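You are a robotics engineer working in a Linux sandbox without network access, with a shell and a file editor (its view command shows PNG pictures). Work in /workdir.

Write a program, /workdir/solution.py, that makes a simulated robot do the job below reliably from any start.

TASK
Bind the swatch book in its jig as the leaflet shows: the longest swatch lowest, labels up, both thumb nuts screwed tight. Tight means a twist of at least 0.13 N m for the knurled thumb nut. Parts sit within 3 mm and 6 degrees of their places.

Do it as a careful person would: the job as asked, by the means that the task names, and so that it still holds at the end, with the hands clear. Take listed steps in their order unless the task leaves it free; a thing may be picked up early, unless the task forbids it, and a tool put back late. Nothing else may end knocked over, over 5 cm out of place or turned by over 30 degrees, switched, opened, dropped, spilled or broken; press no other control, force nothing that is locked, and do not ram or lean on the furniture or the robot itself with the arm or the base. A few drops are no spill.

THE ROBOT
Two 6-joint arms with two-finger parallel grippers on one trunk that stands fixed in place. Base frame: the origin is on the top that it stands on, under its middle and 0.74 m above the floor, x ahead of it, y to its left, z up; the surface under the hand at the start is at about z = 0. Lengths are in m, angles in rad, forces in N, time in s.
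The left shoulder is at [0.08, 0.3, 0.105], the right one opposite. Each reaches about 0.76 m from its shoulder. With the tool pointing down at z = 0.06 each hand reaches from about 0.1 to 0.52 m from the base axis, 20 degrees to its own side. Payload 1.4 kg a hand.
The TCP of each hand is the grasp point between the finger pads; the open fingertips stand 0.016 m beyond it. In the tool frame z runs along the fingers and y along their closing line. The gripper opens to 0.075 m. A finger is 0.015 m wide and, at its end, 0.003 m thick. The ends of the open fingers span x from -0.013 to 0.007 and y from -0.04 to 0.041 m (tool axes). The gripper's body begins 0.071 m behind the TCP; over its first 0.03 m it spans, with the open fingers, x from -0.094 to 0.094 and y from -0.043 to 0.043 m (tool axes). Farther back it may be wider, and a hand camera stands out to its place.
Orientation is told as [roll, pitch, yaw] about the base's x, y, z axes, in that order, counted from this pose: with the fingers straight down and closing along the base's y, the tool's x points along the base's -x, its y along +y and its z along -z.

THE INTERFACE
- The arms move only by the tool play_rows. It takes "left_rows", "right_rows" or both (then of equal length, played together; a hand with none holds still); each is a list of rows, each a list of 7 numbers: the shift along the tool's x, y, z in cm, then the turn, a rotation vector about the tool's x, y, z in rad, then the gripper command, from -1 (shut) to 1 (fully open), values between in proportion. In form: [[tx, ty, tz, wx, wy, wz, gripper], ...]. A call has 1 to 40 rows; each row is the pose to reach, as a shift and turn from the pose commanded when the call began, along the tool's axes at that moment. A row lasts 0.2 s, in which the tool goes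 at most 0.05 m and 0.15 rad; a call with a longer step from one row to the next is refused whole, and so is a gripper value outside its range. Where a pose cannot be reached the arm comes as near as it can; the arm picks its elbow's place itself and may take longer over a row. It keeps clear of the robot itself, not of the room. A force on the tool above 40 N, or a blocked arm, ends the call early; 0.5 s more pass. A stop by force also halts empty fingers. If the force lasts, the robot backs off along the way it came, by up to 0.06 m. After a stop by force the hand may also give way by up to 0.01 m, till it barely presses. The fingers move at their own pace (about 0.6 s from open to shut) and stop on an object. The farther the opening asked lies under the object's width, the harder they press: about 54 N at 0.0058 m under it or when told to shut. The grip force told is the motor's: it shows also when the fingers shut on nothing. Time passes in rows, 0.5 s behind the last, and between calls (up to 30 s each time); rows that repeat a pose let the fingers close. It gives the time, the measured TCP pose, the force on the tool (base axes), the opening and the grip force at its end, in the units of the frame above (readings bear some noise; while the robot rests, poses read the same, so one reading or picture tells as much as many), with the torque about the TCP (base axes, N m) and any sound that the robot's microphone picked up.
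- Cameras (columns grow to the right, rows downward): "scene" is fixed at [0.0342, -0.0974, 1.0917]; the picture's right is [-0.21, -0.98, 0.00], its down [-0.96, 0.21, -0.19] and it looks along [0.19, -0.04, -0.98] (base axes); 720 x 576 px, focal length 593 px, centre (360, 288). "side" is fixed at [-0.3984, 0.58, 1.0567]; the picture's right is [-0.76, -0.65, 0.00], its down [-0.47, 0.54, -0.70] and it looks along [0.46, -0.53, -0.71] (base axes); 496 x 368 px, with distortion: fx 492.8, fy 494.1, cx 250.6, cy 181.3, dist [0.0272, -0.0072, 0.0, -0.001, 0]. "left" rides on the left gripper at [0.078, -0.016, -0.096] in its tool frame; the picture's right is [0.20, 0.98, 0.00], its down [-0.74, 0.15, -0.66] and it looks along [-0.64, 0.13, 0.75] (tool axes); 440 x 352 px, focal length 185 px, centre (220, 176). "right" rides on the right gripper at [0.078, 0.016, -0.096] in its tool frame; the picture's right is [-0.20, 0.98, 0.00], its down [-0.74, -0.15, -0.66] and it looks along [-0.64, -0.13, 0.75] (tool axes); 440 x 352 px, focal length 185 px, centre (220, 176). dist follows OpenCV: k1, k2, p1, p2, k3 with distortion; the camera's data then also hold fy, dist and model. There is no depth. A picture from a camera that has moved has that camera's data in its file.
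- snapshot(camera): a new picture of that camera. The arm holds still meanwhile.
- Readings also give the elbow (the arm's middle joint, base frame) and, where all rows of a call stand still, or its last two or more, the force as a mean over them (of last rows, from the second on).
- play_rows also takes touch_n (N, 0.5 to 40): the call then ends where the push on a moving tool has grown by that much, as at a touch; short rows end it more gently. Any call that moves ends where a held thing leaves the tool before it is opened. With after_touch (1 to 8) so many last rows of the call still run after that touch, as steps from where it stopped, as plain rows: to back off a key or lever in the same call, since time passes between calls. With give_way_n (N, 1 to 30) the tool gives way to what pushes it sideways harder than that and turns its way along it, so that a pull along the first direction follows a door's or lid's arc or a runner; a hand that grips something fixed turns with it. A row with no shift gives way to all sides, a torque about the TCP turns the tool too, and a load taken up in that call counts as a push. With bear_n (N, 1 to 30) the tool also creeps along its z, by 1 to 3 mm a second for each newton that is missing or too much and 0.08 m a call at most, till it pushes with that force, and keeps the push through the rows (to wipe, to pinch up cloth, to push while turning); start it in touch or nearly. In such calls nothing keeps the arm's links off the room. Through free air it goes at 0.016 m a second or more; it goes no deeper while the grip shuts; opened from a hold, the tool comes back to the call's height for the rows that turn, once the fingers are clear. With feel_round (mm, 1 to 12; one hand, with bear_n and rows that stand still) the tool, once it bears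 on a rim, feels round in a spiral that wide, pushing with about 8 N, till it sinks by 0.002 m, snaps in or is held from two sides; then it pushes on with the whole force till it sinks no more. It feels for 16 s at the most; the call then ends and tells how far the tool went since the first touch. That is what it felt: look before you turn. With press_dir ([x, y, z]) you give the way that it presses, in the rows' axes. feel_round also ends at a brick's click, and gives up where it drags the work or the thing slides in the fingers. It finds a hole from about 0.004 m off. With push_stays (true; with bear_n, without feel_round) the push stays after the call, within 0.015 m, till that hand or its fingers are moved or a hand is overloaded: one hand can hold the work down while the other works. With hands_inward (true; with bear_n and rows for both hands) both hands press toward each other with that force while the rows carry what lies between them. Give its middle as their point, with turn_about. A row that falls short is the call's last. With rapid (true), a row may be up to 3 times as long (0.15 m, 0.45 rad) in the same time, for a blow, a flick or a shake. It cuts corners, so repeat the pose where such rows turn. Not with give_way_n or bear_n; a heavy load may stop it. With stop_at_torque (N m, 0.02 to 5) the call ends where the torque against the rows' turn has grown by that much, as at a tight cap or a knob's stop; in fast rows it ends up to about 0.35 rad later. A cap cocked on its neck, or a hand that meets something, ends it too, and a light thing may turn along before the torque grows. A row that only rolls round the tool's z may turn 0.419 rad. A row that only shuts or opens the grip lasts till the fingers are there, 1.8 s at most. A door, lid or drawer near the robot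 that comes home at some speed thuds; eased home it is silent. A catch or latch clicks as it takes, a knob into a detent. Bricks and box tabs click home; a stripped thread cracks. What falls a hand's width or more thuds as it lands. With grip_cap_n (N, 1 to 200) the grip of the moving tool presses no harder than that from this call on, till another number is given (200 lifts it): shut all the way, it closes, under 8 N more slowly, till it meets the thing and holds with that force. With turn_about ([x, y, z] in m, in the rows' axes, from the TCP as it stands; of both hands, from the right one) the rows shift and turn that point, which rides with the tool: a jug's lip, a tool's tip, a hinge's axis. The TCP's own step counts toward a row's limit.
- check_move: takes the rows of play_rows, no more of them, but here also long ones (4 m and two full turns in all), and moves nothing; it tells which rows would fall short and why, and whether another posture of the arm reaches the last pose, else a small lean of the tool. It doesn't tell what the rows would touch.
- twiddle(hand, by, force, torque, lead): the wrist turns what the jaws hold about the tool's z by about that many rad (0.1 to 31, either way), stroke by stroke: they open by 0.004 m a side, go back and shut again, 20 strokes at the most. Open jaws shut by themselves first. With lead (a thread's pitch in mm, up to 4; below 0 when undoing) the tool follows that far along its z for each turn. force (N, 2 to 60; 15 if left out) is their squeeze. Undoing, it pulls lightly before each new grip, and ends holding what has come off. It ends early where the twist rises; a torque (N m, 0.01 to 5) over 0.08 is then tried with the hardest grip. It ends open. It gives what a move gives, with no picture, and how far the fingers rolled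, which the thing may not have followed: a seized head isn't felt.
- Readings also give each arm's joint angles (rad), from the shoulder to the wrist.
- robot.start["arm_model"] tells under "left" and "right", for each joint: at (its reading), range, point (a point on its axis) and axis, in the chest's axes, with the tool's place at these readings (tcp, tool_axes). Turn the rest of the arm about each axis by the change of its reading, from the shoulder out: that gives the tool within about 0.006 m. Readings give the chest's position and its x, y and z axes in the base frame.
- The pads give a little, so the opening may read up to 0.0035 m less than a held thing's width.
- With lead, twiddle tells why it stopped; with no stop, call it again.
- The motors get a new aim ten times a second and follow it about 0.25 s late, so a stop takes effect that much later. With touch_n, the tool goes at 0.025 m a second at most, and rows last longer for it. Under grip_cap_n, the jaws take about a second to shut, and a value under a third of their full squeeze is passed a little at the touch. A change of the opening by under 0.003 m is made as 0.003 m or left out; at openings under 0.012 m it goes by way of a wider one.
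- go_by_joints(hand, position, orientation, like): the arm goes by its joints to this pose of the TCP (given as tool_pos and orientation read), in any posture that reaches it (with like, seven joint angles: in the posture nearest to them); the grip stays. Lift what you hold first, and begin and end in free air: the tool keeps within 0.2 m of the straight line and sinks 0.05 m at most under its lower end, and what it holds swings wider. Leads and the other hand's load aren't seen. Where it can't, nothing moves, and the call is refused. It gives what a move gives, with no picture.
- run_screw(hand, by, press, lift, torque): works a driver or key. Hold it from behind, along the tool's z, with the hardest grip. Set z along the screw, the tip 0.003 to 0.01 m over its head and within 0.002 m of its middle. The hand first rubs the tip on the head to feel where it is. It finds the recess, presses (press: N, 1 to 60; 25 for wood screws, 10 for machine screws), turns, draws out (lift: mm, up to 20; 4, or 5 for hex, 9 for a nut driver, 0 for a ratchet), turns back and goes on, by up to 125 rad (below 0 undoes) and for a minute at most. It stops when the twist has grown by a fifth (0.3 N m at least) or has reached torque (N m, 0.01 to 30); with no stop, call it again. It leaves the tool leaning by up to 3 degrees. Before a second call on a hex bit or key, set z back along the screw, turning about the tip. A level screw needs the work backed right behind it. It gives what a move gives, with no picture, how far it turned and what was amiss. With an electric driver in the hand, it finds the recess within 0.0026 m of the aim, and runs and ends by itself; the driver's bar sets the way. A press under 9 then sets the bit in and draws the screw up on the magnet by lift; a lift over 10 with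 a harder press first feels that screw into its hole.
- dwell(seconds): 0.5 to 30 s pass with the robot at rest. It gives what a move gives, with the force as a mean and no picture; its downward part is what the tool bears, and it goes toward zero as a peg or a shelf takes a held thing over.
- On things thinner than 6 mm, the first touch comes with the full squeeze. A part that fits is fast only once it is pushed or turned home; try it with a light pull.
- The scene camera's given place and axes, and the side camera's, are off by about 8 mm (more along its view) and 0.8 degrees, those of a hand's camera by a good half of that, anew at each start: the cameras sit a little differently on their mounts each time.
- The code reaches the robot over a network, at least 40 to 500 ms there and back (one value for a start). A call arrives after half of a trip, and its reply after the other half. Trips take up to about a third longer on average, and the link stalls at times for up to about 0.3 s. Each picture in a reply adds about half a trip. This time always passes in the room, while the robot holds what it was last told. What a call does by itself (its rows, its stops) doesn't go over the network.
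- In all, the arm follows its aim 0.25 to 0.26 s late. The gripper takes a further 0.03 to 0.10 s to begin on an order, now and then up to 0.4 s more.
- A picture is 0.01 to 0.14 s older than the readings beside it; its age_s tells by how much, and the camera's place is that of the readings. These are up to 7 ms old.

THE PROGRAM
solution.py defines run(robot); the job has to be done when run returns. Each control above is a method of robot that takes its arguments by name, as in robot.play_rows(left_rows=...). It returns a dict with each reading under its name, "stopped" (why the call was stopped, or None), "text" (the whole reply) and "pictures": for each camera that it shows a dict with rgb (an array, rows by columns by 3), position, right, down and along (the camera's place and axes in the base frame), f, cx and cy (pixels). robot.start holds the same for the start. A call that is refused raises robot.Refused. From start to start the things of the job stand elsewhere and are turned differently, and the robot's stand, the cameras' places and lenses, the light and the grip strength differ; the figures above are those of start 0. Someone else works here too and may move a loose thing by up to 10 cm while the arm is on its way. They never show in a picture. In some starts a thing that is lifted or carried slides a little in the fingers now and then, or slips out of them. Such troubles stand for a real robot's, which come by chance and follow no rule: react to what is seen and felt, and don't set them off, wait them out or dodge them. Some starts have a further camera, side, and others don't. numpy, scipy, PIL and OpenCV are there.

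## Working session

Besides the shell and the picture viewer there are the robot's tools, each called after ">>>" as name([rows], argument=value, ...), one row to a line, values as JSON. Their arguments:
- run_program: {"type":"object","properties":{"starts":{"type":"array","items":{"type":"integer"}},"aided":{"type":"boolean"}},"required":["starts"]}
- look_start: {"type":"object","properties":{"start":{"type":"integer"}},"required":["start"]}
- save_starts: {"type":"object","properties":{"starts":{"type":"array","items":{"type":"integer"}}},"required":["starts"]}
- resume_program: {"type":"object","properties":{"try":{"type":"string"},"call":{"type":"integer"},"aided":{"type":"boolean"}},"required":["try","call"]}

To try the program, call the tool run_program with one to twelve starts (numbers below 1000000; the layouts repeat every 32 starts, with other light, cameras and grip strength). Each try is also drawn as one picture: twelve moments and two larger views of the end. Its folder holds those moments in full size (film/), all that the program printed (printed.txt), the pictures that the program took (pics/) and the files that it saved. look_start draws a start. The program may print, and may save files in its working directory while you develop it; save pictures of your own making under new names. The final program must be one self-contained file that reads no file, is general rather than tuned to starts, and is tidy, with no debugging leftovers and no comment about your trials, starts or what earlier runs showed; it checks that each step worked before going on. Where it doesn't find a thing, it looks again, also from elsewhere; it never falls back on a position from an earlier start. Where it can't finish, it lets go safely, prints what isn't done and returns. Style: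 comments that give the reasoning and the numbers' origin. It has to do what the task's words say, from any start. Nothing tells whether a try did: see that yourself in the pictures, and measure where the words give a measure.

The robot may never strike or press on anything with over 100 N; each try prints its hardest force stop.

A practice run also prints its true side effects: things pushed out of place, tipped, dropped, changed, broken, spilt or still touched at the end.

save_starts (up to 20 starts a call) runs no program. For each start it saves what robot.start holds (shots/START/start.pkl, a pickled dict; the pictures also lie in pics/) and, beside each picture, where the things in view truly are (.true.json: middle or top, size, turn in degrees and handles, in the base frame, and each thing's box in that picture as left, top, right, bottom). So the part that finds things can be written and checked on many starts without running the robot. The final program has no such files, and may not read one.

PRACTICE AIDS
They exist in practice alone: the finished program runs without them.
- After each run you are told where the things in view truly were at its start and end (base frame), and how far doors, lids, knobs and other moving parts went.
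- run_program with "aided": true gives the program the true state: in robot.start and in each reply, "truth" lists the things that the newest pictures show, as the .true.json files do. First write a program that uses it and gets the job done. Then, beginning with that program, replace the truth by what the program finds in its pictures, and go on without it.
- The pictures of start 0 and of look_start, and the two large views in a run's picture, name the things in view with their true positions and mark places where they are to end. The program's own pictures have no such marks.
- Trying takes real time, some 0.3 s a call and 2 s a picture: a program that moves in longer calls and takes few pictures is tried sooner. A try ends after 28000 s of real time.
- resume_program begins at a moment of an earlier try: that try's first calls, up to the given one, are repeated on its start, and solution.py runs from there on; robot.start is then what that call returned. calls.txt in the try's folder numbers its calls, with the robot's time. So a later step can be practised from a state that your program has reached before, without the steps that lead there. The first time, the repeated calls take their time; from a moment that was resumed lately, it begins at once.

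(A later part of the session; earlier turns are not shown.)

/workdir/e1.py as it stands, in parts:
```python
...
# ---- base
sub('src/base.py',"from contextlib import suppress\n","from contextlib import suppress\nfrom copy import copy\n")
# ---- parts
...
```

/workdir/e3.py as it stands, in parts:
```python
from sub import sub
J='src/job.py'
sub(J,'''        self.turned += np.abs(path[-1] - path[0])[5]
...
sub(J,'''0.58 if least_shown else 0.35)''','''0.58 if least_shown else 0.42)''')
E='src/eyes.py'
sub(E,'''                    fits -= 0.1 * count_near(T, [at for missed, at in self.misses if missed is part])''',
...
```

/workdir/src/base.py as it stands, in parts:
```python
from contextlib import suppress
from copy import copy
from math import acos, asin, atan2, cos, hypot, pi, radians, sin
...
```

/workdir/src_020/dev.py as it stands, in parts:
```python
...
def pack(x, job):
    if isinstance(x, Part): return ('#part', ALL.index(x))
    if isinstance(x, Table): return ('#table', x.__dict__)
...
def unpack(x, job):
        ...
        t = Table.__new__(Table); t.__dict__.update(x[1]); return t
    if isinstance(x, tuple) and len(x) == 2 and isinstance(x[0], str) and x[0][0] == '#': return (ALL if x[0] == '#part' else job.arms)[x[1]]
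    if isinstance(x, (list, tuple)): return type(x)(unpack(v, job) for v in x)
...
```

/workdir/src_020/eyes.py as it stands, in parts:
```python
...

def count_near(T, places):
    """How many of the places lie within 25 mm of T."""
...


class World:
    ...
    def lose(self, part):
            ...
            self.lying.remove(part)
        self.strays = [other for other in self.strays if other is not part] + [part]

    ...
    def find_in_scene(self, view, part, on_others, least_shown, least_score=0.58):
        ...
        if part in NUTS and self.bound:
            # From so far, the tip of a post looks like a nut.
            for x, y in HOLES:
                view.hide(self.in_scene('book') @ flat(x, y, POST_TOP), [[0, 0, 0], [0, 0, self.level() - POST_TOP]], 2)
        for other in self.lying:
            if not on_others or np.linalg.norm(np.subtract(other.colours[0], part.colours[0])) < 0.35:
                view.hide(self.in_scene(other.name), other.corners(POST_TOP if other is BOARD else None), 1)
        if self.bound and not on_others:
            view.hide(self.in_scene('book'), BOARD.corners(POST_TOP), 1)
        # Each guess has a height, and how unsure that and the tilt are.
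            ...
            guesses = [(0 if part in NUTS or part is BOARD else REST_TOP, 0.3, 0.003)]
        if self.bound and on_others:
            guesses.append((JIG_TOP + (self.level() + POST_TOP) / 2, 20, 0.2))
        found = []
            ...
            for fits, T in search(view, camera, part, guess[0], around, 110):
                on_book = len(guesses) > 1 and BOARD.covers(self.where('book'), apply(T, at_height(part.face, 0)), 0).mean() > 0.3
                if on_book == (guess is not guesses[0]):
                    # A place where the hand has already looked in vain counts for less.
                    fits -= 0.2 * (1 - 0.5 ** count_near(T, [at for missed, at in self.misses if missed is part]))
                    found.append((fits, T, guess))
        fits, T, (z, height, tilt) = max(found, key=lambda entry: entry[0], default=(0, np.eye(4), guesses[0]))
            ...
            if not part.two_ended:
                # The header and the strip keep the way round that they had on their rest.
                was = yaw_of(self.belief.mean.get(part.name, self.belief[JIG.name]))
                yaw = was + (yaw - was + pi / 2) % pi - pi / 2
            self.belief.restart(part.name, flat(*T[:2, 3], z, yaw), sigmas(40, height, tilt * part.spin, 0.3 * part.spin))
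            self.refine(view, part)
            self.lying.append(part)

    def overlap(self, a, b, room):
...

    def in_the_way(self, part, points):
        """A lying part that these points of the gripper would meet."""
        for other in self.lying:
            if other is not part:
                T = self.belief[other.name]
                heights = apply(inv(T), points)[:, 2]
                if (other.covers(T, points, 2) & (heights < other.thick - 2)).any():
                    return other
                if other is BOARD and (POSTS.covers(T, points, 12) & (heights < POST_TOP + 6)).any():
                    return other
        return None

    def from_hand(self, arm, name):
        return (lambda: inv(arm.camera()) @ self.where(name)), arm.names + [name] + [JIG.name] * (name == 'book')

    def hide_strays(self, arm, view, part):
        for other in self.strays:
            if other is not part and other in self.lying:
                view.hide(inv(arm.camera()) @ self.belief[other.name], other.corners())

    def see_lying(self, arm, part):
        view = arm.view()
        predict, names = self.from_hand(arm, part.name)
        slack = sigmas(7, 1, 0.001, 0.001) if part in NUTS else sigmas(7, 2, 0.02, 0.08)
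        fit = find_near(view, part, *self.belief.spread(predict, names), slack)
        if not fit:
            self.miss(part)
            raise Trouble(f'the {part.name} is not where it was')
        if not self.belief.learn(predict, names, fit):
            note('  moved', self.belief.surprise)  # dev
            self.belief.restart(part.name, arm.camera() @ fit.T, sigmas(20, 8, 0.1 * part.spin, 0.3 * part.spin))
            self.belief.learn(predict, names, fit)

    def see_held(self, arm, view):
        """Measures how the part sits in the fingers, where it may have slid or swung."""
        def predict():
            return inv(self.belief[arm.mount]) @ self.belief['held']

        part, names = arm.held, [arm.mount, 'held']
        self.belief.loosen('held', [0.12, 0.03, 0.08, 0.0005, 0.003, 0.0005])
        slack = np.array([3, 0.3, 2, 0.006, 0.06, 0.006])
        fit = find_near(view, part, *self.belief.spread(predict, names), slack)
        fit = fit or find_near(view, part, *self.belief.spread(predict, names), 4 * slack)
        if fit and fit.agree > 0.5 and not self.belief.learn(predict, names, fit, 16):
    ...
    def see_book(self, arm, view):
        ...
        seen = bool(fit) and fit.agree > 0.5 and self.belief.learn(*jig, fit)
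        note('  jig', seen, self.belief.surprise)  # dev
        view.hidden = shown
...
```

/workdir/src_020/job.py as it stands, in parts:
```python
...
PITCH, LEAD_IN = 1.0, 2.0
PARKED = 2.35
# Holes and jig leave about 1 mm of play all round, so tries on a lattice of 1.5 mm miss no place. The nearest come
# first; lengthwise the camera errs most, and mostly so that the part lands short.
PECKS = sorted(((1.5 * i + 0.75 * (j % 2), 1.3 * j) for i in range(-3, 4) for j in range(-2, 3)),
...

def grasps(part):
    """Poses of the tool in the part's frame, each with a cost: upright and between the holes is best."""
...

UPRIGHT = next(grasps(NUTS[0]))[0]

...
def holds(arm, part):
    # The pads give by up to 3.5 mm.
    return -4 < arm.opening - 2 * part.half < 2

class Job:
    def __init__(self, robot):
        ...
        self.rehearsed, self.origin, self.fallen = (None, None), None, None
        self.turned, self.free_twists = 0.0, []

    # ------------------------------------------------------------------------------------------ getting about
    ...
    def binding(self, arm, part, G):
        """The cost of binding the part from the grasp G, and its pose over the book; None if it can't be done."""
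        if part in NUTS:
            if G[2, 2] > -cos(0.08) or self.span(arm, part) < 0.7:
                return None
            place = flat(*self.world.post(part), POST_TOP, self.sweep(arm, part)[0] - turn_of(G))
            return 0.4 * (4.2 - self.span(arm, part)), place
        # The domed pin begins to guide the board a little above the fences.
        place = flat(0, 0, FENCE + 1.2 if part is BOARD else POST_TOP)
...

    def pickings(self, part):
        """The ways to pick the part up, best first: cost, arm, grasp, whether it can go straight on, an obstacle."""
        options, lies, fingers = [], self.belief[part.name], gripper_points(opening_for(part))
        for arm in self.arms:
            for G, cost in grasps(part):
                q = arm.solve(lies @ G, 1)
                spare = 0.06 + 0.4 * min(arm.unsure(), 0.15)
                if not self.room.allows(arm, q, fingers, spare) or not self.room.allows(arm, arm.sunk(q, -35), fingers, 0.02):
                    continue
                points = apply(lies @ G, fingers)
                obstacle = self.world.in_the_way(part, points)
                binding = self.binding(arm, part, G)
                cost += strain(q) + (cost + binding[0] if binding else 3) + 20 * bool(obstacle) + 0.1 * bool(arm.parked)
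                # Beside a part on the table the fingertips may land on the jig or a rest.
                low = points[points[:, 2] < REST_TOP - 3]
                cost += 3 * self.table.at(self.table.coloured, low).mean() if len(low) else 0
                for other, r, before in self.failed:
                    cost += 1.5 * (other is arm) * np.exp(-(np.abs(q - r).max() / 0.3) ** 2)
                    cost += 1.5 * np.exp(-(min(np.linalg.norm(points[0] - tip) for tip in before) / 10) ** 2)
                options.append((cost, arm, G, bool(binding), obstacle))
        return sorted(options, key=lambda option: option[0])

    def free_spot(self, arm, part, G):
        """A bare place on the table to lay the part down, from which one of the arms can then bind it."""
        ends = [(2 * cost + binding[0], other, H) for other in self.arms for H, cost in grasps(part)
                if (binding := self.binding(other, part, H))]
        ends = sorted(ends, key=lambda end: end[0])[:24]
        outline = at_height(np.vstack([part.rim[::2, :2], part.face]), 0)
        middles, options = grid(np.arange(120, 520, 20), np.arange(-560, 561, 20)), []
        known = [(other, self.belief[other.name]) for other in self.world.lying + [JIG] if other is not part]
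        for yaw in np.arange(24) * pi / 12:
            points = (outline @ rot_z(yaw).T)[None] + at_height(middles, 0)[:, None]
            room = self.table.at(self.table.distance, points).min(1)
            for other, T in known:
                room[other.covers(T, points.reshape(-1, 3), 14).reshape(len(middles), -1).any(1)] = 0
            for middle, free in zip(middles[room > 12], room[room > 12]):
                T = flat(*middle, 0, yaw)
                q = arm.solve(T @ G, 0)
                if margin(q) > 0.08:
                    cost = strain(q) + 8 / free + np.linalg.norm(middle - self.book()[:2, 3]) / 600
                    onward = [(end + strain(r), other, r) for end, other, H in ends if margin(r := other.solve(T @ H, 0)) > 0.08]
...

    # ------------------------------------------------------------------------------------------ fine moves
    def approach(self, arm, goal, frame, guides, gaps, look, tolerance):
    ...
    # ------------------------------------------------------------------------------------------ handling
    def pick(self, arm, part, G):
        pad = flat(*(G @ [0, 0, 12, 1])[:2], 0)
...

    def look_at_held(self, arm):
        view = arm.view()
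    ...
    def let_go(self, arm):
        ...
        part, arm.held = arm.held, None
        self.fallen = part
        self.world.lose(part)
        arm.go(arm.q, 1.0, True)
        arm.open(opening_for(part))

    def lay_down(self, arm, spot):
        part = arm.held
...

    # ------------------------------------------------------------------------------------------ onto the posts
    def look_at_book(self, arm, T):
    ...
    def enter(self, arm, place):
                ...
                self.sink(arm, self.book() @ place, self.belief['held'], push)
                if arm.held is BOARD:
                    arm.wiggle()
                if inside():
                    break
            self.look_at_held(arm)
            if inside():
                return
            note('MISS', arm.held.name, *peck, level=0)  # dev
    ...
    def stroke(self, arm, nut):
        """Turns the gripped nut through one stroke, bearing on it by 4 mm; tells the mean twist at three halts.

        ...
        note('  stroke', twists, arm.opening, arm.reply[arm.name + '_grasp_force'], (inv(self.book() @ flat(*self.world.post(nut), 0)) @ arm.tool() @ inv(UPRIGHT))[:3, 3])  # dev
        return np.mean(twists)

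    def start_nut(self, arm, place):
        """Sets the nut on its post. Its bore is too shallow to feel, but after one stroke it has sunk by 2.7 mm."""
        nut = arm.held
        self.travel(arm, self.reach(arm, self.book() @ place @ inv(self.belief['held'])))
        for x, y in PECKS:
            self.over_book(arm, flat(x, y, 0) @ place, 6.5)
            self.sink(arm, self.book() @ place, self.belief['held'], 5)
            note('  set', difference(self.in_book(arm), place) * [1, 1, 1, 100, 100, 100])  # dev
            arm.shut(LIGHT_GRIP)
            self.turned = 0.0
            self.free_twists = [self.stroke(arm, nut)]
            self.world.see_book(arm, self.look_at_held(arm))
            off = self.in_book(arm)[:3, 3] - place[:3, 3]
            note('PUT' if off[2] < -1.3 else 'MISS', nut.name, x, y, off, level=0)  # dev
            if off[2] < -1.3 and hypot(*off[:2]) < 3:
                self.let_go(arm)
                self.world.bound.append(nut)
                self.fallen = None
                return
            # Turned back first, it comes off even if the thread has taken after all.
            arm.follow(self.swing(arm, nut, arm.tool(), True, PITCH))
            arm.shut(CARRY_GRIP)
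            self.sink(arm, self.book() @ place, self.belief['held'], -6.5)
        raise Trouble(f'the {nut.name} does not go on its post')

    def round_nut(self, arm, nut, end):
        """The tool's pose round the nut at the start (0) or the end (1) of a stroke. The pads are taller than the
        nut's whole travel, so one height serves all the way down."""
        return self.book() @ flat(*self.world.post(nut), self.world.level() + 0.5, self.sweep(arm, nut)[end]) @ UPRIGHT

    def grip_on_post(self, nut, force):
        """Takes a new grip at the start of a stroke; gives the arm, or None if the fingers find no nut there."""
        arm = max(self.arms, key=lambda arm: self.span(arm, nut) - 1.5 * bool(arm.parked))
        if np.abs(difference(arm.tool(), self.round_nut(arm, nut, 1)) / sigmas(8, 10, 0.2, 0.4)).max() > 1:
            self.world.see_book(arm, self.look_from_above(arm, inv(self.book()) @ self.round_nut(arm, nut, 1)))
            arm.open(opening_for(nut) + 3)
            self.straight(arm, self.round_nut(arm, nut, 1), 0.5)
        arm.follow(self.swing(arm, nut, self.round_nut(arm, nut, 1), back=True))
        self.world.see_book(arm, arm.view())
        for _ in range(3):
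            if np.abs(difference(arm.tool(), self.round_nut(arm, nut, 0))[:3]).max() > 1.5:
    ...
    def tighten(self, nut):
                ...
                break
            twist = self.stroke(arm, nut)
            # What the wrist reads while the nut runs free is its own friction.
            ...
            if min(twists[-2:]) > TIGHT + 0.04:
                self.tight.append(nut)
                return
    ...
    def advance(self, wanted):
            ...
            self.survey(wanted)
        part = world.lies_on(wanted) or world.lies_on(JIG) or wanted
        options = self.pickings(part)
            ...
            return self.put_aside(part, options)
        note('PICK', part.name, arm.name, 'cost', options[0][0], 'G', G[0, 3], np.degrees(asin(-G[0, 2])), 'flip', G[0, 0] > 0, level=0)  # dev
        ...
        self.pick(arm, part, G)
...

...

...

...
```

```bash
cd /workdir && cat > e2.py <<'E'
from sub import sub
def between(p,a,b,new):
    s=open(p).read(); i=s.index(a); j=s.index(b,i); open(p,'w').write(s[:i]+new+s[j:])
p='src/eyes.py'
sub(p,'''def count_near(T, places):''','''def find_nut(view, nut, T, S):
    """A nut may stand on a face or lie on its side, turned any way. Gives the nut as it lies and its fit, or None."""
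    def trial(shape, yaw):
        fit = find_near(view, shape, T @ flat(0, 0, 0, yaw), S, sigmas(7, 1, 0, 0.2) * shape.freedom + 0.001)
        # Only a clearly better fit overrules what was believed.
        return fit.agree + 0.15 * (shape is nut) if fit else 0, shape, fit

    trials = [trial(nut, 0)]
    if trials[0][0] < 0.95:
        trials += [trial(nut.upright, 0)] + [trial(NutOnSide(nut.upright), k * pi / 6) for k in range(6)]
    agree, shape, fit = max(trials, key=lambda entry: entry[0])
    return shape, (fit if agree > 0.7 else None)


def ink(view, part, T, points, aside):
    """How much these points of a card's face stand out from the face beside them; None if they are not in sight."""
    uv = view.pixel(apply(T, [at_height(points, part.thick), at_height(points + aside, part.thick)]))
    shown = view.shows(uv).all(0)
    return np.percentile(np.linalg.norm(np.subtract(*lookup(view.tints, uv)), axis=1)[shown], 70) if shown.mean() > 0.7 else None


def shows_bore(view, face):
    """Whether the face of a nut, at this pose in the camera's frame, is darker in its middle than all round."""
    middle, ring = (lookup(view.tints, view.pixel(apply(face, at_height(circle_rim(0, 0, r, 12), 0))))[:, 0] for r in (0.8, 5.5))
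    note('  bore', np.percentile(ring, 20) - middle.mean())  # dev
    return np.percentile(ring, 20) - middle.mean() > 0.15


def posture(view, part, T):
    """Reads from its print or bore which way up a part lies. Gives it as it lies, and whether its ends are swapped."""
    if isinstance(part, NutOnSide):
        x, y, z = inv(T)[:3, 3]
        face = T @ pose(rot_y(pi / 2), (np.sign(x) * part.x1, 0, part.half))
        return part, abs(x) > 0.4 * hypot(y, z) and shows_bore(view, face) != (x > 0)
    down = bool(part.tip)
    if part in NUTS:
        down = shows_bore(view, T @ flat(0, 0, part.thick))
    elif part.print and (contrast := ink(view, part, T, *part.print)) is not None:
        note('  ink', contrast)  # dev
        down = contrast < 0.14
    if down != bool(part.tip):
        part = part.face_down() if down else part.upright
    if part is HEADER:
        ends = [ink(view, part, T @ flat(0, 0, 0, yaw), *part.print_ends) for yaw in (0, pi)]
        note('  ends', ends[0], ends[1])  # dev
        return part, None not in ends and ends[1] > ends[0] + 0.1
    return part, False


def count_near(T, places):''')
sub(p,"self.strays = [other for other in self.strays if other is not part] + [part]","self.strays = [other for other in self.strays if other != part] + [part.upright]")
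sub(p,'''            # From so far, the tip of a post looks like a nut.
            for x, y in HOLES:
                view.hide(self.in_scene('book') @ flat(x, y, POST_TOP), [[0, 0, 0], [0, 0, self.level() - POST_TOP]], 2)
''','''            # From so far the tip of a post looks like a nut, and so do the orange and the yellow step of the book.
            for x, y in HOLES:
                view.hide(self.in_scene('book') @ flat(x, y, POST_TOP), [[0, 0, 0], [0, 0, self.level() - POST_TOP]], 2)
            steps = np.minimum(SWATCHES[4].corners(2 * SWATCHES[4].thick), [SWATCHES[6].x0, np.inf, np.inf])
            view.hide(self.in_scene('book') @ flat(0, 0, self.level(5)), steps, 1)
''')
sub(p,'''        if self.bound and not on_others:
            view.hide''','''        on_book_too = bool(self.bound) and on_others and (part not in NUTS or STRIP in self.bound)
        if self.bound and not on_book_too:
            view.hide''')
sub(p,'''        if self.bound and on_others:
            guesses''','''        if on_book_too:
            guesses''')
sub(p,"on_book = len(guesses) > 1 and BOARD","on_book = on_book_too and BOARD")
sub(p,'''                    # A place where the hand has already looked in vain counts for less.
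                    fits -= 0.2 * (1 - 0.5 ** count_near(T, [at for missed, at in self.misses if missed is part]))
''','''                    # A place where the hand has looked in vain counts for less, one near the last known for more.
                    fits -= 0.2 * (1 - 0.5 ** count_near(T, [at for missed, at in self.misses if missed == part]))
                    if part.name in self.belief.mean:
                        fits += 0.08 * np.exp(-np.sum((T - self.belief[part.name])[:2, 3] ** 2) / 150 ** 2)
''')
sub(p,'''                # The header and the strip keep the way round that they had on their rest.''','''                # From so far, the header and the strip are taken to lie the way round that they last did.''')
sub(p,'''sigmas(40, height, tilt * part.spin, 0.3 * part.spin))
            self.refine(view, part)
            self.lying.append(part)
''','''sigmas(40, height, tilt, 0.3) * part.freedom)
            self.refine(view, part)
            # The hand does not see the far end of a long swatch, but a white label on a colour shows even from here.
            readable = part in self.strays and part in SWATCHES[:-1]
            self.lying.append(posture(view, part, self.in_scene(part.name))[0] if readable else part)

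    def as_it_lies(self, part):
        return self.lying[self.lying.index(part)]
''')
between(p,'    def in_the_way','    def from_hand','''    def in_the_way(self, part, points):
        """What these points of the gripper would meet: the jig with the book in it, or else a lying part."""
        things = [(JIG, self.belief[JIG.name])]
        things += [(other, self.where('book') @ flat(0, 0, self.level(count))) for count, other in enumerate(self.bound)
                   if other not in NUTS]
        for other, T in things + [(other, self.belief[other.name]) for other in self.lying if other != part]:
            heights = apply(inv(T), points)[:, 2]
            met = other.covers(T, points, 2) & (heights < other.thick - 2)
            if other == BOARD:
                met |= POSTS.covers(T, points, 12) & (heights < POST_TOP + 6)
            if met.any():
                return other if other in self.lying else JIG
        return None

''')
sub(p,"            if other is not part and other in self.lying:\n                view.hide(inv(arm","            if other != part and other in self.lying:\n                view.hide(inv(arm")
between(p,'    def see_lying','    def see_held','''    def see_lying(self, arm, part):
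        view = arm.view()
        predict, names = self.from_hand(arm, part.name)
        T, S = self.belief.spread(predict, names)
        if part in NUTS:
            seen, fit = find_nut(view, part, T, S)
        else:
            seen, fit = part, find_near(view, part, T, S, sigmas(7, 2, 0.02, 0.08))
        if not fit:
            self.miss(part)
            raise Trouble(f'the {part.name} is not where it was')
        seen, swapped = posture(view, seen, fit.T) if part in self.strays else (seen, False)
        if seen is not part or swapped or not self.belief.learn(predict, names, fit):
            note('  moved', self.belief.surprise)  # dev
            fit.T = fit.T @ flat(0, 0, 0, pi * swapped)
            self.belief.restart(part.name, arm.camera() @ fit.T, sigmas(20, 8, 0.1, 0.3) * seen.freedom)
            self.belief.learn(predict, names, fit)
        if seen is not part or swapped:
            self.lying[self.lying.index(part)] = seen
            note('POSTURE', part.name, type(seen).__name__, seen.tip, swapped, level=0)  # dev
            raise Trouble(f'the {part.name} lies another way than it seemed')

''')
sub(p,'''        note('  jig', seen''','''        if not seen and fit and fit.agree > 0.8:
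            # So clear a sight of the jig is right, and it is the arm that stands further off than its model allows.
            self.belief.loosen(arm.jitter, 3 * arm.JITTER)
            seen = self.belief.learn(*jig, fit)
        note('  jig', seen''')

p='src/job.py'
between(p,'def grasps(part):','UPRIGHT =','''Picking = namedtuple('Picking', 'cost arm grasp slant direct obstacle')


def grasps(part):
    """Poses of the tool in the part's frame, each with a cost: upright and between the holes is best."""
    for turn in part.turns:
        for pitch in np.radians((0, -10, 10, -20, 20, -30, 30) + ((-36, 36) if part.tip else (-42,))):
            R = rot_z(turn) @ rot_y(pitch) @ DOWN
            pad, lowest = R @ [0, 0, 12], (FINGER @ R.T)[:, 2].min()
            for rank, x in enumerate(part.grips):
                yield pose(R, (x - pad[0], -pad[1], -part.reach_below - lowest)), 4 * pitch ** 2 + 0.25 * rank


def slants(part, G):
    """The pads set a nut square to them, so the hand may come at it leaning sideways: these turns, each with a cost."""
    yield np.eye(4), 0
    for angle in (-0.2, 0.2) if part in NUTS else ():
        middle = flat(0, 0, part.thick / 2)
        yield middle @ pose(rot(angle * np.cross(G[:3, 1], [0, 0, 1]))) @ inv(middle), 1.5


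def stance(part, G):
    """How to set down a part that lies the wrong way up, so that it topples on to its usual footprint.

    It is None if the grasp G does not allow that, because the hand would meet the table."""
    points = np.vstack([at_height(part.rim, 0), at_height(part.rim, part.thick)])
    for axis in (G[:3, 1], -G[:3, 1]):
        R, way = rot(part.tip * axis), np.cross(axis, [0, 0, 1])
        foot = min(points @ R.T, key=lambda point: point[2])
        T = pose(R, way * ((points @ way).min() - foot @ way) - [0, 0, foot[2]])
        heights = apply(T @ G, gripper_points(opening_for(part)))[:, 2]
        if heights.min() > 1 and heights[-len(BODY):].min() > 12 and (way[0] > 0.9 or not isinstance(part, NutOnSide)):
            return T
    return None


''')
sub('src/base.py',"from contextlib import suppress\n","from collections import namedtuple\nfrom contextlib import suppress\n")
sub(p,"    return -4 < arm.opening - 2 * part.half < 2","    return any(-4 < arm.opening - width < 2 for width in part.widths)")
sub(p,"        self.turned, self.free_twists = 0.0, []\n","        self.turned, self.free_twists, self.hindered = 0.0, [], []\n")
sub(p,'''        """The cost of binding the part from the grasp G, and its pose over the book; None if it can't be done."""
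''','''        """The cost of binding the part from the grasp G, and its pose over the book; None if it can't be done.

        For a part that lies the wrong way up it is the cost of tipping it over."""
        if part.tip:
            T = stance(part, G)
            return None if T is None else (1 + 2 * (T @ G)[2, 2], T)
''')
between(p,'    def pickings','    # ------------------------------------------------------------------------------------------ fine moves','''    def pickings(self, part):
        """The ways to pick the part up, best first. A direct one needs no second grasp on the way to the book."""
        options, lies, fingers = [], self.belief[part.name], gripper_points(opening_for(part))
        for arm in self.arms:
            spare = 0.06 + 0.4 * min(arm.unsure(), 0.15)
            for G, lean in grasps(part):
                for slant, cost in slants(part, G):
                    q = arm.solve(lies @ slant @ G, 1)
                    if not self.room.allows(arm, q, fingers, spare) or not self.room.allows(arm, arm.sunk(q, -35), fingers, 0.02):
                        continue
                    points = apply(lies @ slant @ G, fingers)
                    obstacle = self.world.in_the_way(part, points)
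                    binding = self.binding(arm, part, G)
                    cost += lean + strain(q) + (lean + binding[0] if binding else 3 + 3 * bool(part.tip))
                    cost += 20 * bool(obstacle) + 5 * (obstacle is JIG) + 0.1 * bool(arm.parked)
                    # Beside a part on the table the fingertips may land on a rest.
                    low = points[points[:, 2] < REST_TOP - 3]
                    cost += 3 * self.table.at(self.table.coloured, low).mean() if len(low) else 0
                    for other, r, before in self.failed:
                        cost += 1.5 * (other is arm) * np.exp(-(np.abs(q - r).max() / 0.3) ** 2)
                        cost += 1.5 * np.exp(-(min(np.linalg.norm(points[0] - tip) for tip in before) / 10) ** 2)
                    options.append(Picking(cost, arm, G, slant, bool(binding), obstacle))
        return sorted(options, key=lambda option: option.cost)

    def free_spot(self, arm, part, G, standing):
        """A bare place on the table to set the part down in this stance, from which one of the arms can take it on."""
        after = part if standing[2, 2] == 1 else part.upright
        ends = [(2 * cost + binding[0], other, H) for other in self.arms for H, cost in grasps(after)
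                if (binding := self.binding(other, after, H))]
        ends = sorted(ends, key=lambda end: end[0])[:24]
        hand = apply(standing @ G, gripper_points(opening_for(part)))
        outline = at_height(np.vstack([part.rim[::2, :2], part.face, hand[-len(BODY):][hand[-len(BODY):, 2] < 25, :2]]), 0)
        middles, options = grid(np.arange(120, 520, 20), np.arange(-560, 561, 20)), []
        known = [(other, self.belief[other.name]) for other in self.world.lying + [JIG] if other != part]
        for yaw in np.arange(24) * pi / 12:
            points = (outline @ rot_z(yaw).T)[None] + at_height(middles, 0)[:, None]
            room = self.table.at(self.table.distance, points).min(1)
            for other, T in known:
                room[other.covers(T, points.reshape(-1, 3), 14).reshape(len(middles), -1).any(1)] = 0
            for middle, free in zip(middles[room > 12], room[room > 12]):
                T = flat(*middle, 0, yaw)
                q = arm.solve(T @ standing @ G, 0)
                if margin(q) > 0.08:
                    cost = strain(q) + (24 if part.tip else 8) / free + np.linalg.norm(middle - self.book()[:2, 3]) / 600
                    onward = [(end + strain(r), other, r) for end, other, H in ends if margin(r := other.solve(T @ H, 0)) > 0.08]
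                    options += [(cost + end, T, q, other, r) for end, other, r in onward]
        for _, T, q, other, r in sorted(options, key=lambda option: option[0])[:3000]:
            if (self.room.allows(arm, q, self.shape(arm, part, inv(G))) and self.room.allows(other, r, gripper_points(75), 0.13)
                    and not self.world.in_the_way(part, apply(T, hand))):
                return T
        return None

''')
between(p,'    def pick(self','    def look_at_held','''    def pick(self, part, way):
        arm, G, fingers = way.arm, way.slant @ way.grasp, gripper_points(opening_for(part))
        pad = flat(*(G @ [0, 0, 12, 1])[:2], 0)
        frame = inv(G) @ pad

        def goal():
            return self.belief[part.name] @ pad

        def look():
            self.world.see_lying(arm, part)

        # Till this way of picking has worked, it counts as one that failed.
        T = self.belief[part.name] @ G
        self.failed.append((arm, self.reach(arm, T), apply(T, [tip[0] for tip in Fingers(opening_for(part)).both(FINGER)])))
        self.travel(arm, self.failed[-1][1])
        arm.open(opening_for(part))
        look()
        if self.world.in_the_way(part, apply(self.belief[part.name] @ G, fingers)):
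            self.give_up(part, f'there is no room for the fingers beside the {part.name}')
        guides = np.zeros((1, 3)) if part in NUTS else at_height(HOLES, 0)
        self.approach(arm, goal, lambda: frame, guides, (part.thick + 28, part.thick + 8), look, 1.2)
        short = self.sink(arm, goal(), frame, 0)
        if short > 1:
            short = self.sink(arm, goal(), frame, short) - short
        note('  down, short', short)  # dev
        # A finger that has landed on a rest's low plate slides off it as the fingers close.
        if short > (4 if part in NUTS else 7):
            self.give_up(part, f'the fingers meet something beside the {part.name}')
        arm.shut(CARRY_GRIP)
        note('  shut', arm.opening, arm.reply[arm.name + '_grasp_force'])  # dev
        if not holds(arm, part):
            arm.open(opening_for(part))
            self.give_up(part, f'the fingers missed the {part.name}')
        # The fingers centre the part and turn it square to them, but they leave its tilt as it is.
        held, square = inv(arm.tool()) @ self.belief[part.name] @ way.slant, way.grasp[:3, :3]
        turn = rotvec(held[:3, :3] @ square)
        held = pose(rot(turn - held[:3, 2] * (held[:3, 2] @ turn)) @ square.T, held[:3, 3] * [1, 0, 1])
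        self.belief.restart('held', held, np.array([0.8, 0.4, 0.8, 0.008, 0.02, 0.01 * part.freedom[5]]))
        arm.held, self.origin = part, self.belief[part.name]
        self.world.lying.remove(part)
        self.hindered.clear()
        self.look_at_held(arm)

    def give_up(self, part, why):
        self.hindered.append(part)
        raise Trouble(why)

    def drag(self, part):
        """Draws a part that the fingers can't get round towards the bare table, with their tips on its face."""
        self.survey(part)
        lies = self.belief[part.name]
        rim, normals = apply(lies, at_height(part.rim, 0)), at_height(part.rim[:, 2:], 0) @ lies[:3, :3].T
        bare = np.mean([self.table.at(self.table.distance, rim + out * normals) > 0 for out in (15, 25, 35)], axis=0)
        # Where all sides are alike, it goes towards the robot.
        way = (bare @ normals / len(rim) - 0.05 * lies[:3, 3] / np.linalg.norm(lies[:3, 3])) * [1, 1, 0]
        way *= DRAG / np.linalg.norm(way)
        spot = flat((part.x0 + part.x1) / 2, 0, part.thick)
        spot[:2, 3] += (way @ lies[:3, :2]) / DRAG * max(part.half - 14, 0)
        fingers, options = gripper_points(4), []
        for arm in self.arms:
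            for G, cost in grasps(NUTS[0]):
                G = raised(G, NUTS[0].reach_below)
                T = flat(*(lies @ spot)[:3, 3]) @ G
                qs = [arm.solve(moved(T, np.r_[shift, 0, 0, 0]), 1) for shift in ([0, 0, 25], [0, 0, -8], way - [0, 0, 8])]
                if all(self.room.allows(arm, q, fingers) for q in qs) and not self.world.in_the_way(part, apply(T, fingers)):
                    options.append((cost + max(map(strain, qs)), arm, G))
        if not options:
            self.hindered.clear()
            self.world.miss(part)
            raise Trouble(f'the {part.name} is out of reach')
        _, arm, G = min(options, key=lambda option: option[0])
        note('DRAG', part.name, arm.name, way, level=0)  # dev

        def goal():
            return flat(*(self.belief[part.name] @ spot)[:3, 3])

        self.travel(arm, self.reach(arm, goal() @ G))
        arm.open(opening_for(part))
        self.world.see_lying(arm, part)
        arm.open(4)
        self.approach(arm, goal, lambda: inv(G), np.zeros((1, 3)), (20, 8), lambda: None, 2.5)
        self.sink(arm, goal(), inv(G), 8)
        before = arm.tool()
        arm.follow(np.array([self.reach(arm, moved(before, np.r_[share * way[:2], -8, 0, 0, 0])) for share in np.linspace(0, 1, 14)]))
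        note('  dragged', difference(arm.tool(), before)[:3], arm.reply[arm.name + '_ft_force'])  # dev
        arm.go(arm.q, 1.0, True)
        self.belief.mean[part.name] = moved(self.belief[part.name], np.r_[way, 0, 0, 0])
        self.world.lose(part)
        self.hindered.clear()
        self.failed.clear()

''')
sub(p,"PARKED = 2.35\n","PARKED = 2.35\nDRAG = 50\n")
sub(p,'''        self.fallen = part
        self.world.lose(part)
''','''        self.fallen, self.belief.mean[part.name] = part, arm.tool() @ self.belief['held']
        self.world.lose(part)
''')
between(p,'    def lay_down','    # ------------------------------------------------------------------------------------------ onto the posts','''    def lay_down(self, arm, spot, standing):
        part = arm.held
        self.travel(arm, self.reach(arm, spot @ standing @ inv(self.belief['held'])))
        self.world.see_held(arm, arm.view())
        frame = self.belief['held'] @ inv(standing)
        q = self.reach(arm, spot @ inv(frame))
        gap = 6 + min(2.5 * arm.doubt(q), 15)
        arm.go(arm.sunk(q, -gap), 0.6)
        for depth in np.arange(4 - gap, gap + 8, 4):
            if self.sink(arm, spot, frame, depth) > 3.5:
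                break
        T = arm.tool() @ frame
        note('  laid', T[:3, 3], 'depth', depth)  # dev
        self.let_go(arm)
        self.belief.restart(part.name, pose(spot[:3, :3], (*T[:2, 3], spot[2, 3])), sigmas(5, 0.5, 0.005, 0.05) * part.freedom)
        self.fallen = None
        # A part that has toppled has to be found anew.
        if standing[2, 2] == 1:
            self.world.lying.append(part)
            if spot[2, 3] == 0 and not part.tip:
                self.world.strays.remove(part)

''')
sub(p,'''                if arm.held is BOARD:
                    arm.wiggle()
                if inside():
                    break
            self.look_at_held(arm)
            if inside():
''','''                if arm.held is BOARD or not inside():
                    arm.shake()
                if inside():
                    break
            self.look_at_held(arm)
            # It may still creep in while the picture is taken.
            arm.play([arm.aim])
            if inside():
''')
between(p,'    def start_nut','    def round_nut','''    def start_nut(self, arm, place):
        """Sets the nut on its post and turns it till the thread has taken.

        The tip enters it by only 2 mm, about as much as heights err by. So the nut first touches the tip with its
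        rim, and then has to come to rest lower than that."""
        def set_down(x, y):
            self.over_book(arm, flat(x, y, 0) @ place, 6.5)
            self.sink(arm, self.book() @ place, self.belief['held'], 7)

        def resting():
            self.look_at_held(arm)
            arm.play([arm.aim])
            return arm.q, arm.lean, inv(self.belief[arm.mount]) @ self.belief['held']

        def height(q, lean, seen):
            return (arm.tool(q, lean) @ self.belief[arm.mount] @ seen)[2, 3]

        nut, tool = arm.held, place @ inv(self.belief['held'])
        self.travel(arm, self.reach(arm, self.book() @ tool))
        set_down(*6.5 * tool[:2, 1])
        on_top = resting()
        note('  on top', difference(self.in_book(arm), place)[:3])  # dev
        for peck in PECKS:
            self.sink(arm, self.book() @ place, self.belief['held'], -6.5)
            set_down(*peck)
            note('  set', difference(self.in_book(arm), place)[:3])  # dev
            arm.shake()
            depth = height(*on_top) - height(*resting())
            note('PUT' if depth > 1.2 else 'MISS', nut.name, *peck, depth, difference(self.in_book(arm), place)[:3], level=0)  # dev
            if depth > 1.2 and hypot(*difference(self.in_book(arm), place)[:2]) < 5:
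                arm.shut(LIGHT_GRIP)
                self.turned = 0.0
                self.free_twists = self.stroke(arm, nut)
                self.let_go(arm)
                self.world.bound.append(nut)
                self.fallen = None
                return
        self.sink(arm, self.book() @ place, self.belief['held'], -6.5)
        raise Trouble(f'the {nut.name} does not go on its post')

''')
sub(p,"bearing on it by 4 mm; tells the mean twist at three halts.","bearing on it by 4 mm; tells the twist at three halts.")
sub(p,"        return np.mean(twists)\n","        return twists\n")
between(p,"            twist = self.stroke(arm, nut)","                self.tight.append(nut)",'''            readings = self.stroke(arm, nut)
            # What the wrist reads while the nut runs free is its own friction.
            if firm:
                twists.append(max(readings) - np.median(self.free_twists))
            else:
                self.free_twists += readings
            note('TURN', nut.name, 'turned', self.turned, 'firm', firm, 'twist', max(readings) - np.median(self.free_twists), level=0)  # dev
            arm.go(arm.q, 1.0, True)
            arm.open(opening_for(nut) + 3)
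            # The readings scatter by 0.04 N m, so a twist nearer the mark has to be there more often.
            if min(twists[-2:]) > TIGHT + 0.08 or min(twists[-5:]) > TIGHT + 0.03:
''')
between(p,"        part = world.lies_on(wanted) or","        note('PICK', part.name, arm.name, 'cost'",'''        part = world.as_it_lies(world.lies_on(wanted) or world.lies_on(JIG) or wanted)
        options = self.pickings(part)
        if options and options[0].obstacle in world.lying:
            part = options[0].obstacle
            options = self.pickings(part)
        if not options or self.hindered.count(part) >= (1 if options[0].obstacle else 2):
            return self.drag(part)
        if part is not wanted or not options[0].direct:
            return self.put_aside(part, options)
        arm, G = options[0].arm, options[0].grasp
''')
sub(p,"        self.pick(arm, part, G)\n        return (self.start_nut","        self.pick(part, options[0])\n        return (self.start_nut")
between(p,"    def put_aside","    def empty_hands",'''    def put_aside(self, part, options):
        """Lays the part down on the bare table. If it lies the wrong way up and the grasp allows, it is tipped over."""
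        self.survey(part)
        for way in options[:8]:
            standing = stance(part, way.grasp) if part.tip and way.direct else np.eye(4)
            if (spot := self.free_spot(way.arm, part, way.grasp, standing)) is not None:
                G = way.grasp; note('PICK', part.name, way.arm.name, 'cost', way.cost, 'G', G[0, 3], np.degrees(acos(-G[2, 2])), 'slant', way.slant[2, 2] < 1, 'tip', standing[2, 2] < 1, 'spot', np.r_[spot[:2, 3], yaw_of(spot)], level=0)  # dev
                self.pick(part, way)
                self.lay_down(way.arm, spot, standing)
                self.failed.clear()
                return
        self.give_up(part, f'there is no room to lay down the {part.name}')

''')
sub(p,"self.lay_down(arm, self.origin)","self.lay_down(arm, self.origin, np.eye(4))")
sub(p,"for _ in range(20):\n                if self.done(part) or len(troubles) == 12:","for _ in range(40):\n                if self.done(part) or len(troubles) == 20:")
p='src/dev.py'
sub(p,"return ('#part', ALL.index(x))","return ('#part', (ALL.index(x), 0 if x is x.upright else 1 if isinstance(x, NutOnSide) else 2))")
sub(p,"    if isinstance(x, tuple) and len(x) == 2 and isinstance(x[0], str) and x[0][0] == '#':","""    if isinstance(x, tuple) and len(x) == 2 and isinstance(x[0], str) and x[0] == '#part' and isinstance(x[1], tuple):
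        part = ALL[x[1][0]]; return (lambda: part, lambda: NutOnSide(part), part.face_down)[x[1][1]]()
    if isinstance(x, tuple) and len(x) == 2 and isinstance(x[0], str) and x[0][0] == '#':""")
E
python e2.py && python build.py && grep -n "spin" src/*.py; sed -n '/def advance/,/def came_home/p' src/job.py
```

```text
2218 lines
    def advance(self, wanted):
        """One pick and place towards binding a part: it goes into the book or nearer, or something goes aside."""
        world, self.sweeps = self.world, {}
        if wanted in world.bound:
            return self.tighten(wanted)
        if wanted not in world.lying:
            if wanted is self.fallen and self.came_home(wanted):
                return None
            self.survey(wanted)
        part = world.as_it_lies(world.lies_on(wanted) or world.lies_on(JIG) or wanted)
        options = self.pickings(part)
        if options and options[0].obstacle in world.lying:
            part = options[0].obstacle
            options = self.pickings(part)
        if not options or self.hindered.count(part) >= (1 if options[0].obstacle else 2):
            return self.drag(part)
        if part is not wanted or not options[0].direct:
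            return self.put_aside(part, options)
        arm, G = options[0].arm, options[0].grasp
        note('PICK', part.name, arm.name, 'cost', options[0][0], 'G', G[0, 3], np.degrees(asin(-G[0, 2])), 'flip', G[0, 0] > 0, level=0)  # dev
        place = self.binding(arm, part, G)[1]
        if part in NUTS:
            # Looks from both ends of the stroke teach the wrist's errors, which would make the hand wobble.
            self.rehearse(arm, flat(*place[:3, 3], self.sweep(arm, part)[1]) @ UPRIGHT)
            self.sweeps = {}
            place = flat(*place[:3, 3], self.sweep(arm, part)[0] - turn_of(G))
        self.rehearse(arm, place @ G)
        self.pick(part, options[0])
        return (self.start_nut if part in NUTS else self.put_in)(arm, place)

    def came_home(self, part):
```

```bash
cd /workdir && cat > t_post2.py <<'E'
from replay import *
N=module('solution.py'); S=module('sol_020.py'); old=S.find_near
def go(d,keys):
    L=load(d); out={}
    for key in keys:
        if key not in L['states']: continue
        nxt=L['states'].get(key+1,(len(L['calls']),))[0]
        job=replay(S,L,key,nxt)
        def find_near(view,part,T,C,slack,least=0.45):
            fit=old(view,part,T,C,slack,least)
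            if sys._getframe(1).f_code.co_name=='see_lying':
                new=N.ALL[S.ALL.index(part)]; N.NOTES.clear(); f=fit; seen=new
                if part in S.NUTS: seen,f=N.find_nut(view,new,T,C)
                N.NOTES.clear(); r=N.posture(view,seen,f.T) if f else None
                txt=' '.join(t.strip() for _,_,t in N.NOTES)
                if part in S.NUTS: txt=f"{fit.agree if fit else 0:.1f}"+('' if type(seen) is N.Nut else f' SIDE yaw{np.degrees(N.yaw_of(job.arms[0].camera()@f.T if False else sys._getframe(1).f_locals["arm"].camera()@f.T)) if f else 0:.0f} {f.agree if f else 0:.1f}')+(' NONE' if not f else '')+' '+txt
                out.setdefault(part.name[:6],[]).append(txt.replace('bore ','b').replace('ink ','').replace('ends ','e')+(' SWAP' if r and r[1] else '')+(' DOWN' if r and r[0] is not seen else '')+(f'@{job.robot.n}' if 'SIDE' in txt or 'NONE' in txt else ''))
            return fit
        S.find_near=find_near
        try: job.work()
        except Stop: pass
    for k,v in out.items(): print(d[-2:],k,' | '.join(v)[:900],flush=True)
for s in sys.argv[1:]: go('runs/020_start'+s,(8,9,11,12))
E
(python t_post2.py 70 71 72 73 76 77 > o1.txt 2>&1 &) ; python t_post2.py 79 81 82 83 84 85 > o2.txt 2>&1; sleep 20; cat o1.txt o2.txt
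```

```text
Traceback (most recent call last):
  File "/workdir/t_post2.py", line 23, in <module>
    for s in sys.argv[1:]: go('runs/020_start'+s,(8,9,11,12))
                           ~~^^^^^^^^^^^^^^^^^^^^^^^^^^^^^^^^
  File "/workdir/t_post2.py", line 20, in go
    try: job.work()
         ~~~~~~~~^^
  File "<string>", line 1899, in work
  File "<string>", line 1842, in advance
  File "<string>", line 1586, in pick
  File "<string>", line 1579, in look
  File "<string>", line 1226, in see_lying
  File "<string>", line 897, in view
  File "/workdir/replay.py", line 14, in call
    assert c[0]==name,(s.n,c[0],name)
           ^^^^^^^^^^
AssertionError: (711, 'play_rows', 'snapshot')
79 white  0.27 | 0.37 | 0.28 | 0.33
79 header 0.94 e0.92 0.03 | 0.94 e0.88 0.04 | 0.93 e0.91 0.03 | 0.93 e0.90 0.04
79 first  1.0 b-0.02 | 1.0 b-0.01 | 1.0 b-0.02 | 1.0 b-0.01 | 1.0 b-0.01 | 0.9 b-0.02
79 second 1.0 b-0.02 | 1.0 b-0.34 | 1.0 b-0.08 | 1.0 b-0.75 | 1.0 b-0.05 | 1.0 b-0.07 | 1.0 b-0.07
81 white  0.11 DOWN | 0.17 | 0.18 | 0.19 | 0.25 | 0.25
81 header 0.93 e0.91 0.03 | 0.93 e0.86 0.06 | 0.92 e0.80 0.05
81 first  1.0 b0.00 | 1.0 b-0.00 | 1.0 b-0.00 | 1.0 b-0.01 | 1.0 b-0.26 | 1.0 b-0.23
81 second 1.0 b-0.03 | 0.0 NONE @599 | 1.0 b-0.08 | 0.9 b-0.13 | 0.9 b-0.11 | 1.0 b-0.05 | 1.0 b-0.02 | 1.0 b-0.05 | 1.0 b-0.07
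82 white  0.25 | 0.27 | 0.26
82 header 0.87 e0.82 0.02 | 0.92 e0.85 0.03 | 0.89 e0.81 0.02
82 first  0.9 b-0.01 | 1.0 b-0.00 | 1.0 b-0.04
82 second 0.6 b-0.01 | 0.5 NONE @642 | 0.4 NONE @644 | 0.6 b-0.01 | 0.0 SIDE yaw0 0.0 NONE @669 | 0.0 SIDE yaw1 0.8 @695 | 0.0 SIDE yaw0 0.0 NONE @720 | 0.8 b-0.09 | 0.8 b-0.01 | 0.7 b0.00
83 white  0.11 DOWN | 0.16 | 0.19
83 header 0.92 e0.84 0.07 | 0.96 e0.96 0.08 | 0.95 e0.93 0.07 | 0.94 e0.94 0.06
83 first  1.0 b-0.06 | 1.0 b-0.09 | 1.0 b-0.03
83 second 1.0 b0.01 | 0.9 b-0.01 | 1.0 b-0.04 | 1.0 b-0.04 | 1.0 b-0.03 | 1.0 b-0.04 | 1.0 b-0.09
84 white  0.25 | 0.25 | 0.24
84 header 0.94 e0.86 0.09 | 0.96 e0.92 0.07 | 0.90 e0.81 0.07 | 0.89 e0.92 0.08
84 first  0.9 b-0.05 | 0.0 NONE @653 | 1.0 b-0.03 | 1.0 b-0.13 | 1.0 b-0.00 | 1.0 b-0.03
84 second 0.8 b-0.02 | 0.9 b-0.04 | 0.8 b0.01
85 white  0.29 | 0.30 | 0.29
85 header 0.90 e0.90 0.10 | 0.93 e0.97 0.11 | 0.93 e0.92 0.16
85 first  1.0 b-0.02 | 1.0 b-0.03 | 1.0 b-0.00
85 second 1.0 b-0.00 | 1.0 b-0.02 | 1.0 b-0.01
```

```bash
cd /workdir && sed -i 's/except Stop: pass/except (Stop, AssertionError): pass/' t_post2.py && (python t_post2.py 70 71 72 73 76 77 > o1.txt 2>&1 &) ; cat > t_white.py <<'E'
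from replay import *
N=module('solution.py'); S=module('sol_020.py'); old=S.find_near
for d in sorted(glob.glob('runs/020_*')):
    L=load(d); job=replay(S,L,8,L['states'][9][0]); out=[]
    def find_near(view,part,T,C,slack,least=0.45):
        fit=old(view,part,T,C,slack,least)
        if fit and sys._getframe(1).f_code.co_name=='see_lying' and part is S.ALL[8]:
            r=[]
            for sgn in (1,-1):
                pts=S.grid(part.x0+np.arange(4,8.6,0.75),sgn*np.arange(-21,-0.5,0.75))
                uv=view.pixel(S.apply(fit.T,[S.at_height(pts,4),S.at_height(pts+[10,0],4)])); a,b=S.lookup(view.tints,uv)
                dd=np.linalg.norm(a-b,axis=1)
                r.append('%.2f %.2f %.2f'%(np.percentile(dd,92),np.ptp(np.percentile(a[:,0],(4,96))),np.median(b[:,0])-np.percentile(a[:,0],8)))
            out.append(' / '.join(r))
        return fit
    S.find_near=find_near
    try: job.work()
    except (Stop,AssertionError): pass
    print(d[-2:],' | '.join(out[:4]),flush=True)
E
python t_white.py; sleep 45; cat o1.txt; python nn.py 020_start82 0 30 1 nut "scene.*nut"|head;  python vm.py 020_start82:640,642,695 z2 n3 "c(100,340,60,260)"
```

```text
70 0.36 0.60 0.35 / 0.11 0.21 0.02 | 0.43 0.71 0.44 / 0.10 0.20 0.02 | 0.45 0.70 0.44 / 0.10 0.19 0.01 | 0.50 0.73 0.47 / 0.11 0.20 0.01
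71 0.36 0.48 0.36 / 0.10 0.18 0.11 | 0.37 0.61 0.38 / 0.23 0.31 -0.05 | 0.36 0.65 0.27 / 0.28 0.21 -0.16 | 0.35 0.66 0.30 / 0.28 0.20 -0.15
72 0.19 0.34 0.20 / 0.11 0.24 0.08 | 0.32 0.40 0.32 / 0.11 0.21 0.10 | 0.34 0.44 0.34 / 0.25 0.50 0.27 | 0.23 0.42 0.22 / 0.10 0.20 0.03
73 0.44 0.64 0.43 / 0.11 0.15 0.00 | 0.48 0.73 0.50 / 0.12 0.19 0.01 | 0.57 0.84 0.60 / 0.12 0.17 -0.00 | 0.59 0.87 0.60 / 0.12 0.17 0.00
76 0.21 0.37 0.21 / 0.11 0.19 0.01 | 0.25 0.44 0.23 / 0.10 0.18 0.01 | 0.29 0.48 0.29 / 0.12 0.17 0.01
77 0.24 0.41 0.23 / 0.11 0.21 0.02 | 0.31 0.48 0.30 / 0.08 0.21 0.04 | 0.37 0.54 0.35 / 0.12 0.28 0.10
79 0.39 0.65 0.40 / 0.14 0.19 0.01 | 0.55 0.87 0.55 / 0.15 0.23 0.02 | 0.48 0.93 0.48 / 0.13 0.35 0.01 | 0.51 1.00 0.54 / 0.14 0.35 0.00
81 0.17 0.35 0.16 / 0.11 0.20 0.03 | 0.28 0.47 0.25 / 0.13 0.23 0.01 | 0.29 0.52 0.28 / 0.13 0.22 -0.01 | 0.27 0.47 0.24 / 0.11 0.19 0.02
82 0.34 0.40 0.32 / 0.06 0.21 0.14 | 0.39 0.49 0.37 / 0.07 0.24 0.15 | 0.40 0.58 0.38 / 0.08 0.32 0.15
83 0.17 0.35 0.13 / 0.13 0.28 0.05 | 0.26 0.47 0.25 / 0.12 0.23 -0.00 | 0.29 0.50 0.27 / 0.13 0.25 -0.01
84 0.34 0.51 0.31 / 0.10 0.19 0.02 | 0.38 0.54 0.37 / 0.11 0.16 0.01 | 0.40 0.61 0.38 / 0.11 0.19 0.01
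85 0.41 0.70 0.42 / 0.13 0.22 0.01 | 0.45 0.72 0.45 / 0.14 0.22 0.01 | 0.51 0.82 0.50 / 0.13 0.20 0.01
70 white  0.19 | 0.31 | 0.26 | 0.33 | 0.27
70 header 0.93 e0.86 0.02 | 0.95 e0.95 0.03 | 0.91 e0.92 0.03
70 first  1.0 b-0.01 | 1.0 b-0.04 | 1.0 b-0.02 | 0.4 SIDE yaw16 0.9 @519 | 0.6 b-0.01 | 0.6 b-0.05 | 0.5 NONE @525 | 0.5 SIDE yaw18 0.8 @527 | 0.3 SIDE yaw16 0.9 @553 | 0.4 SIDE yaw0 0.0 NONE @555 | 0.4 SIDE yaw0 0.0 NONE @557 | 0.5 NONE @560 | 0.0 SIDE yaw0 0.0 NONE @584 | 0.4 NONE @622 | 0.5 NONE @624 | 0.4 NONE @626 | 0.0 SIDE yaw0 0.0 NONE @631 | 0.5 SIDE yaw151 0.9 @656 | 0.5 SIDE yaw151 0.9 @658 | 0.4 SIDE yaw149 0.9 @660 | 0.5 SIDE yaw150 0.9 @662 | 0.5 SIDE yaw150 0.8 @678 | 0.6 b-0.29 | 0.4 SIDE yaw0 0.0 NONE @682
71 white  0.27 | 0.24 | 0.24 | 0.24 | 0.22 | 0.28 | 0.29 | 0.26
71 header 0.91 e0.87 0.07 | 0.97 e0.98 0.11 | 0.95 e0.92 0.10 | 0.95 e0.95 0.13
71 first  1.0 b-0.07 | 1.0 b-0.09 | 1.0 b-0.04 | 1.0 b-0.06
71 second 1.0 b-0.02 | 1.0 b-0.25 | 1.0 b-0.07
72 white  0.14 | 0.24 | 0.24 | 0.15 | 0.20 | 0.22 | 0.20 | 0.20
72 header 0.88 e0.79 0.06 | 0.88 e0.86 0.04 | 0.87 e0.84 0.03 | 0.88 e0.84 0.04
72 first  0.0 SIDE yaw0 0.0 NONE @473 | 0.0 SIDE yaw0 0.0 NONE @503
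5    TRUE knurle [255.0, -264.0, 7.0] yaw -13.0 tilt 0
5    TRUE knurle [427.0, -538.0, 7.0] yaw -22.0 tilt 0
10    TRUE knurle [255.0, -264.0, 7.0] yaw -13.0 tilt 0
10    TRUE knurle [427.0, -538.0, 7.0] yaw -22.0 tilt 0
11    TRUE knurle [255.0, -264.0, 7.0] yaw -13.0 tilt 0
11    TRUE knurle [427.0, -538.0, 7.0] yaw -22.0 tilt 0
11 scene first thumb nut 0.81 [413.8 -535.2 -0.00] -0.00 in sight 1.00
11 scene second thumb nut 0.43 [246.9 -258.4 -0.00] -0.00 in sight 1.00
12    TRUE knurle [255.0, -264.0, 7.0] yaw -13.0 tilt 0
12    TRUE knurle [427.0, -538.0, 7.0] yaw -22.0 tilt 0
```

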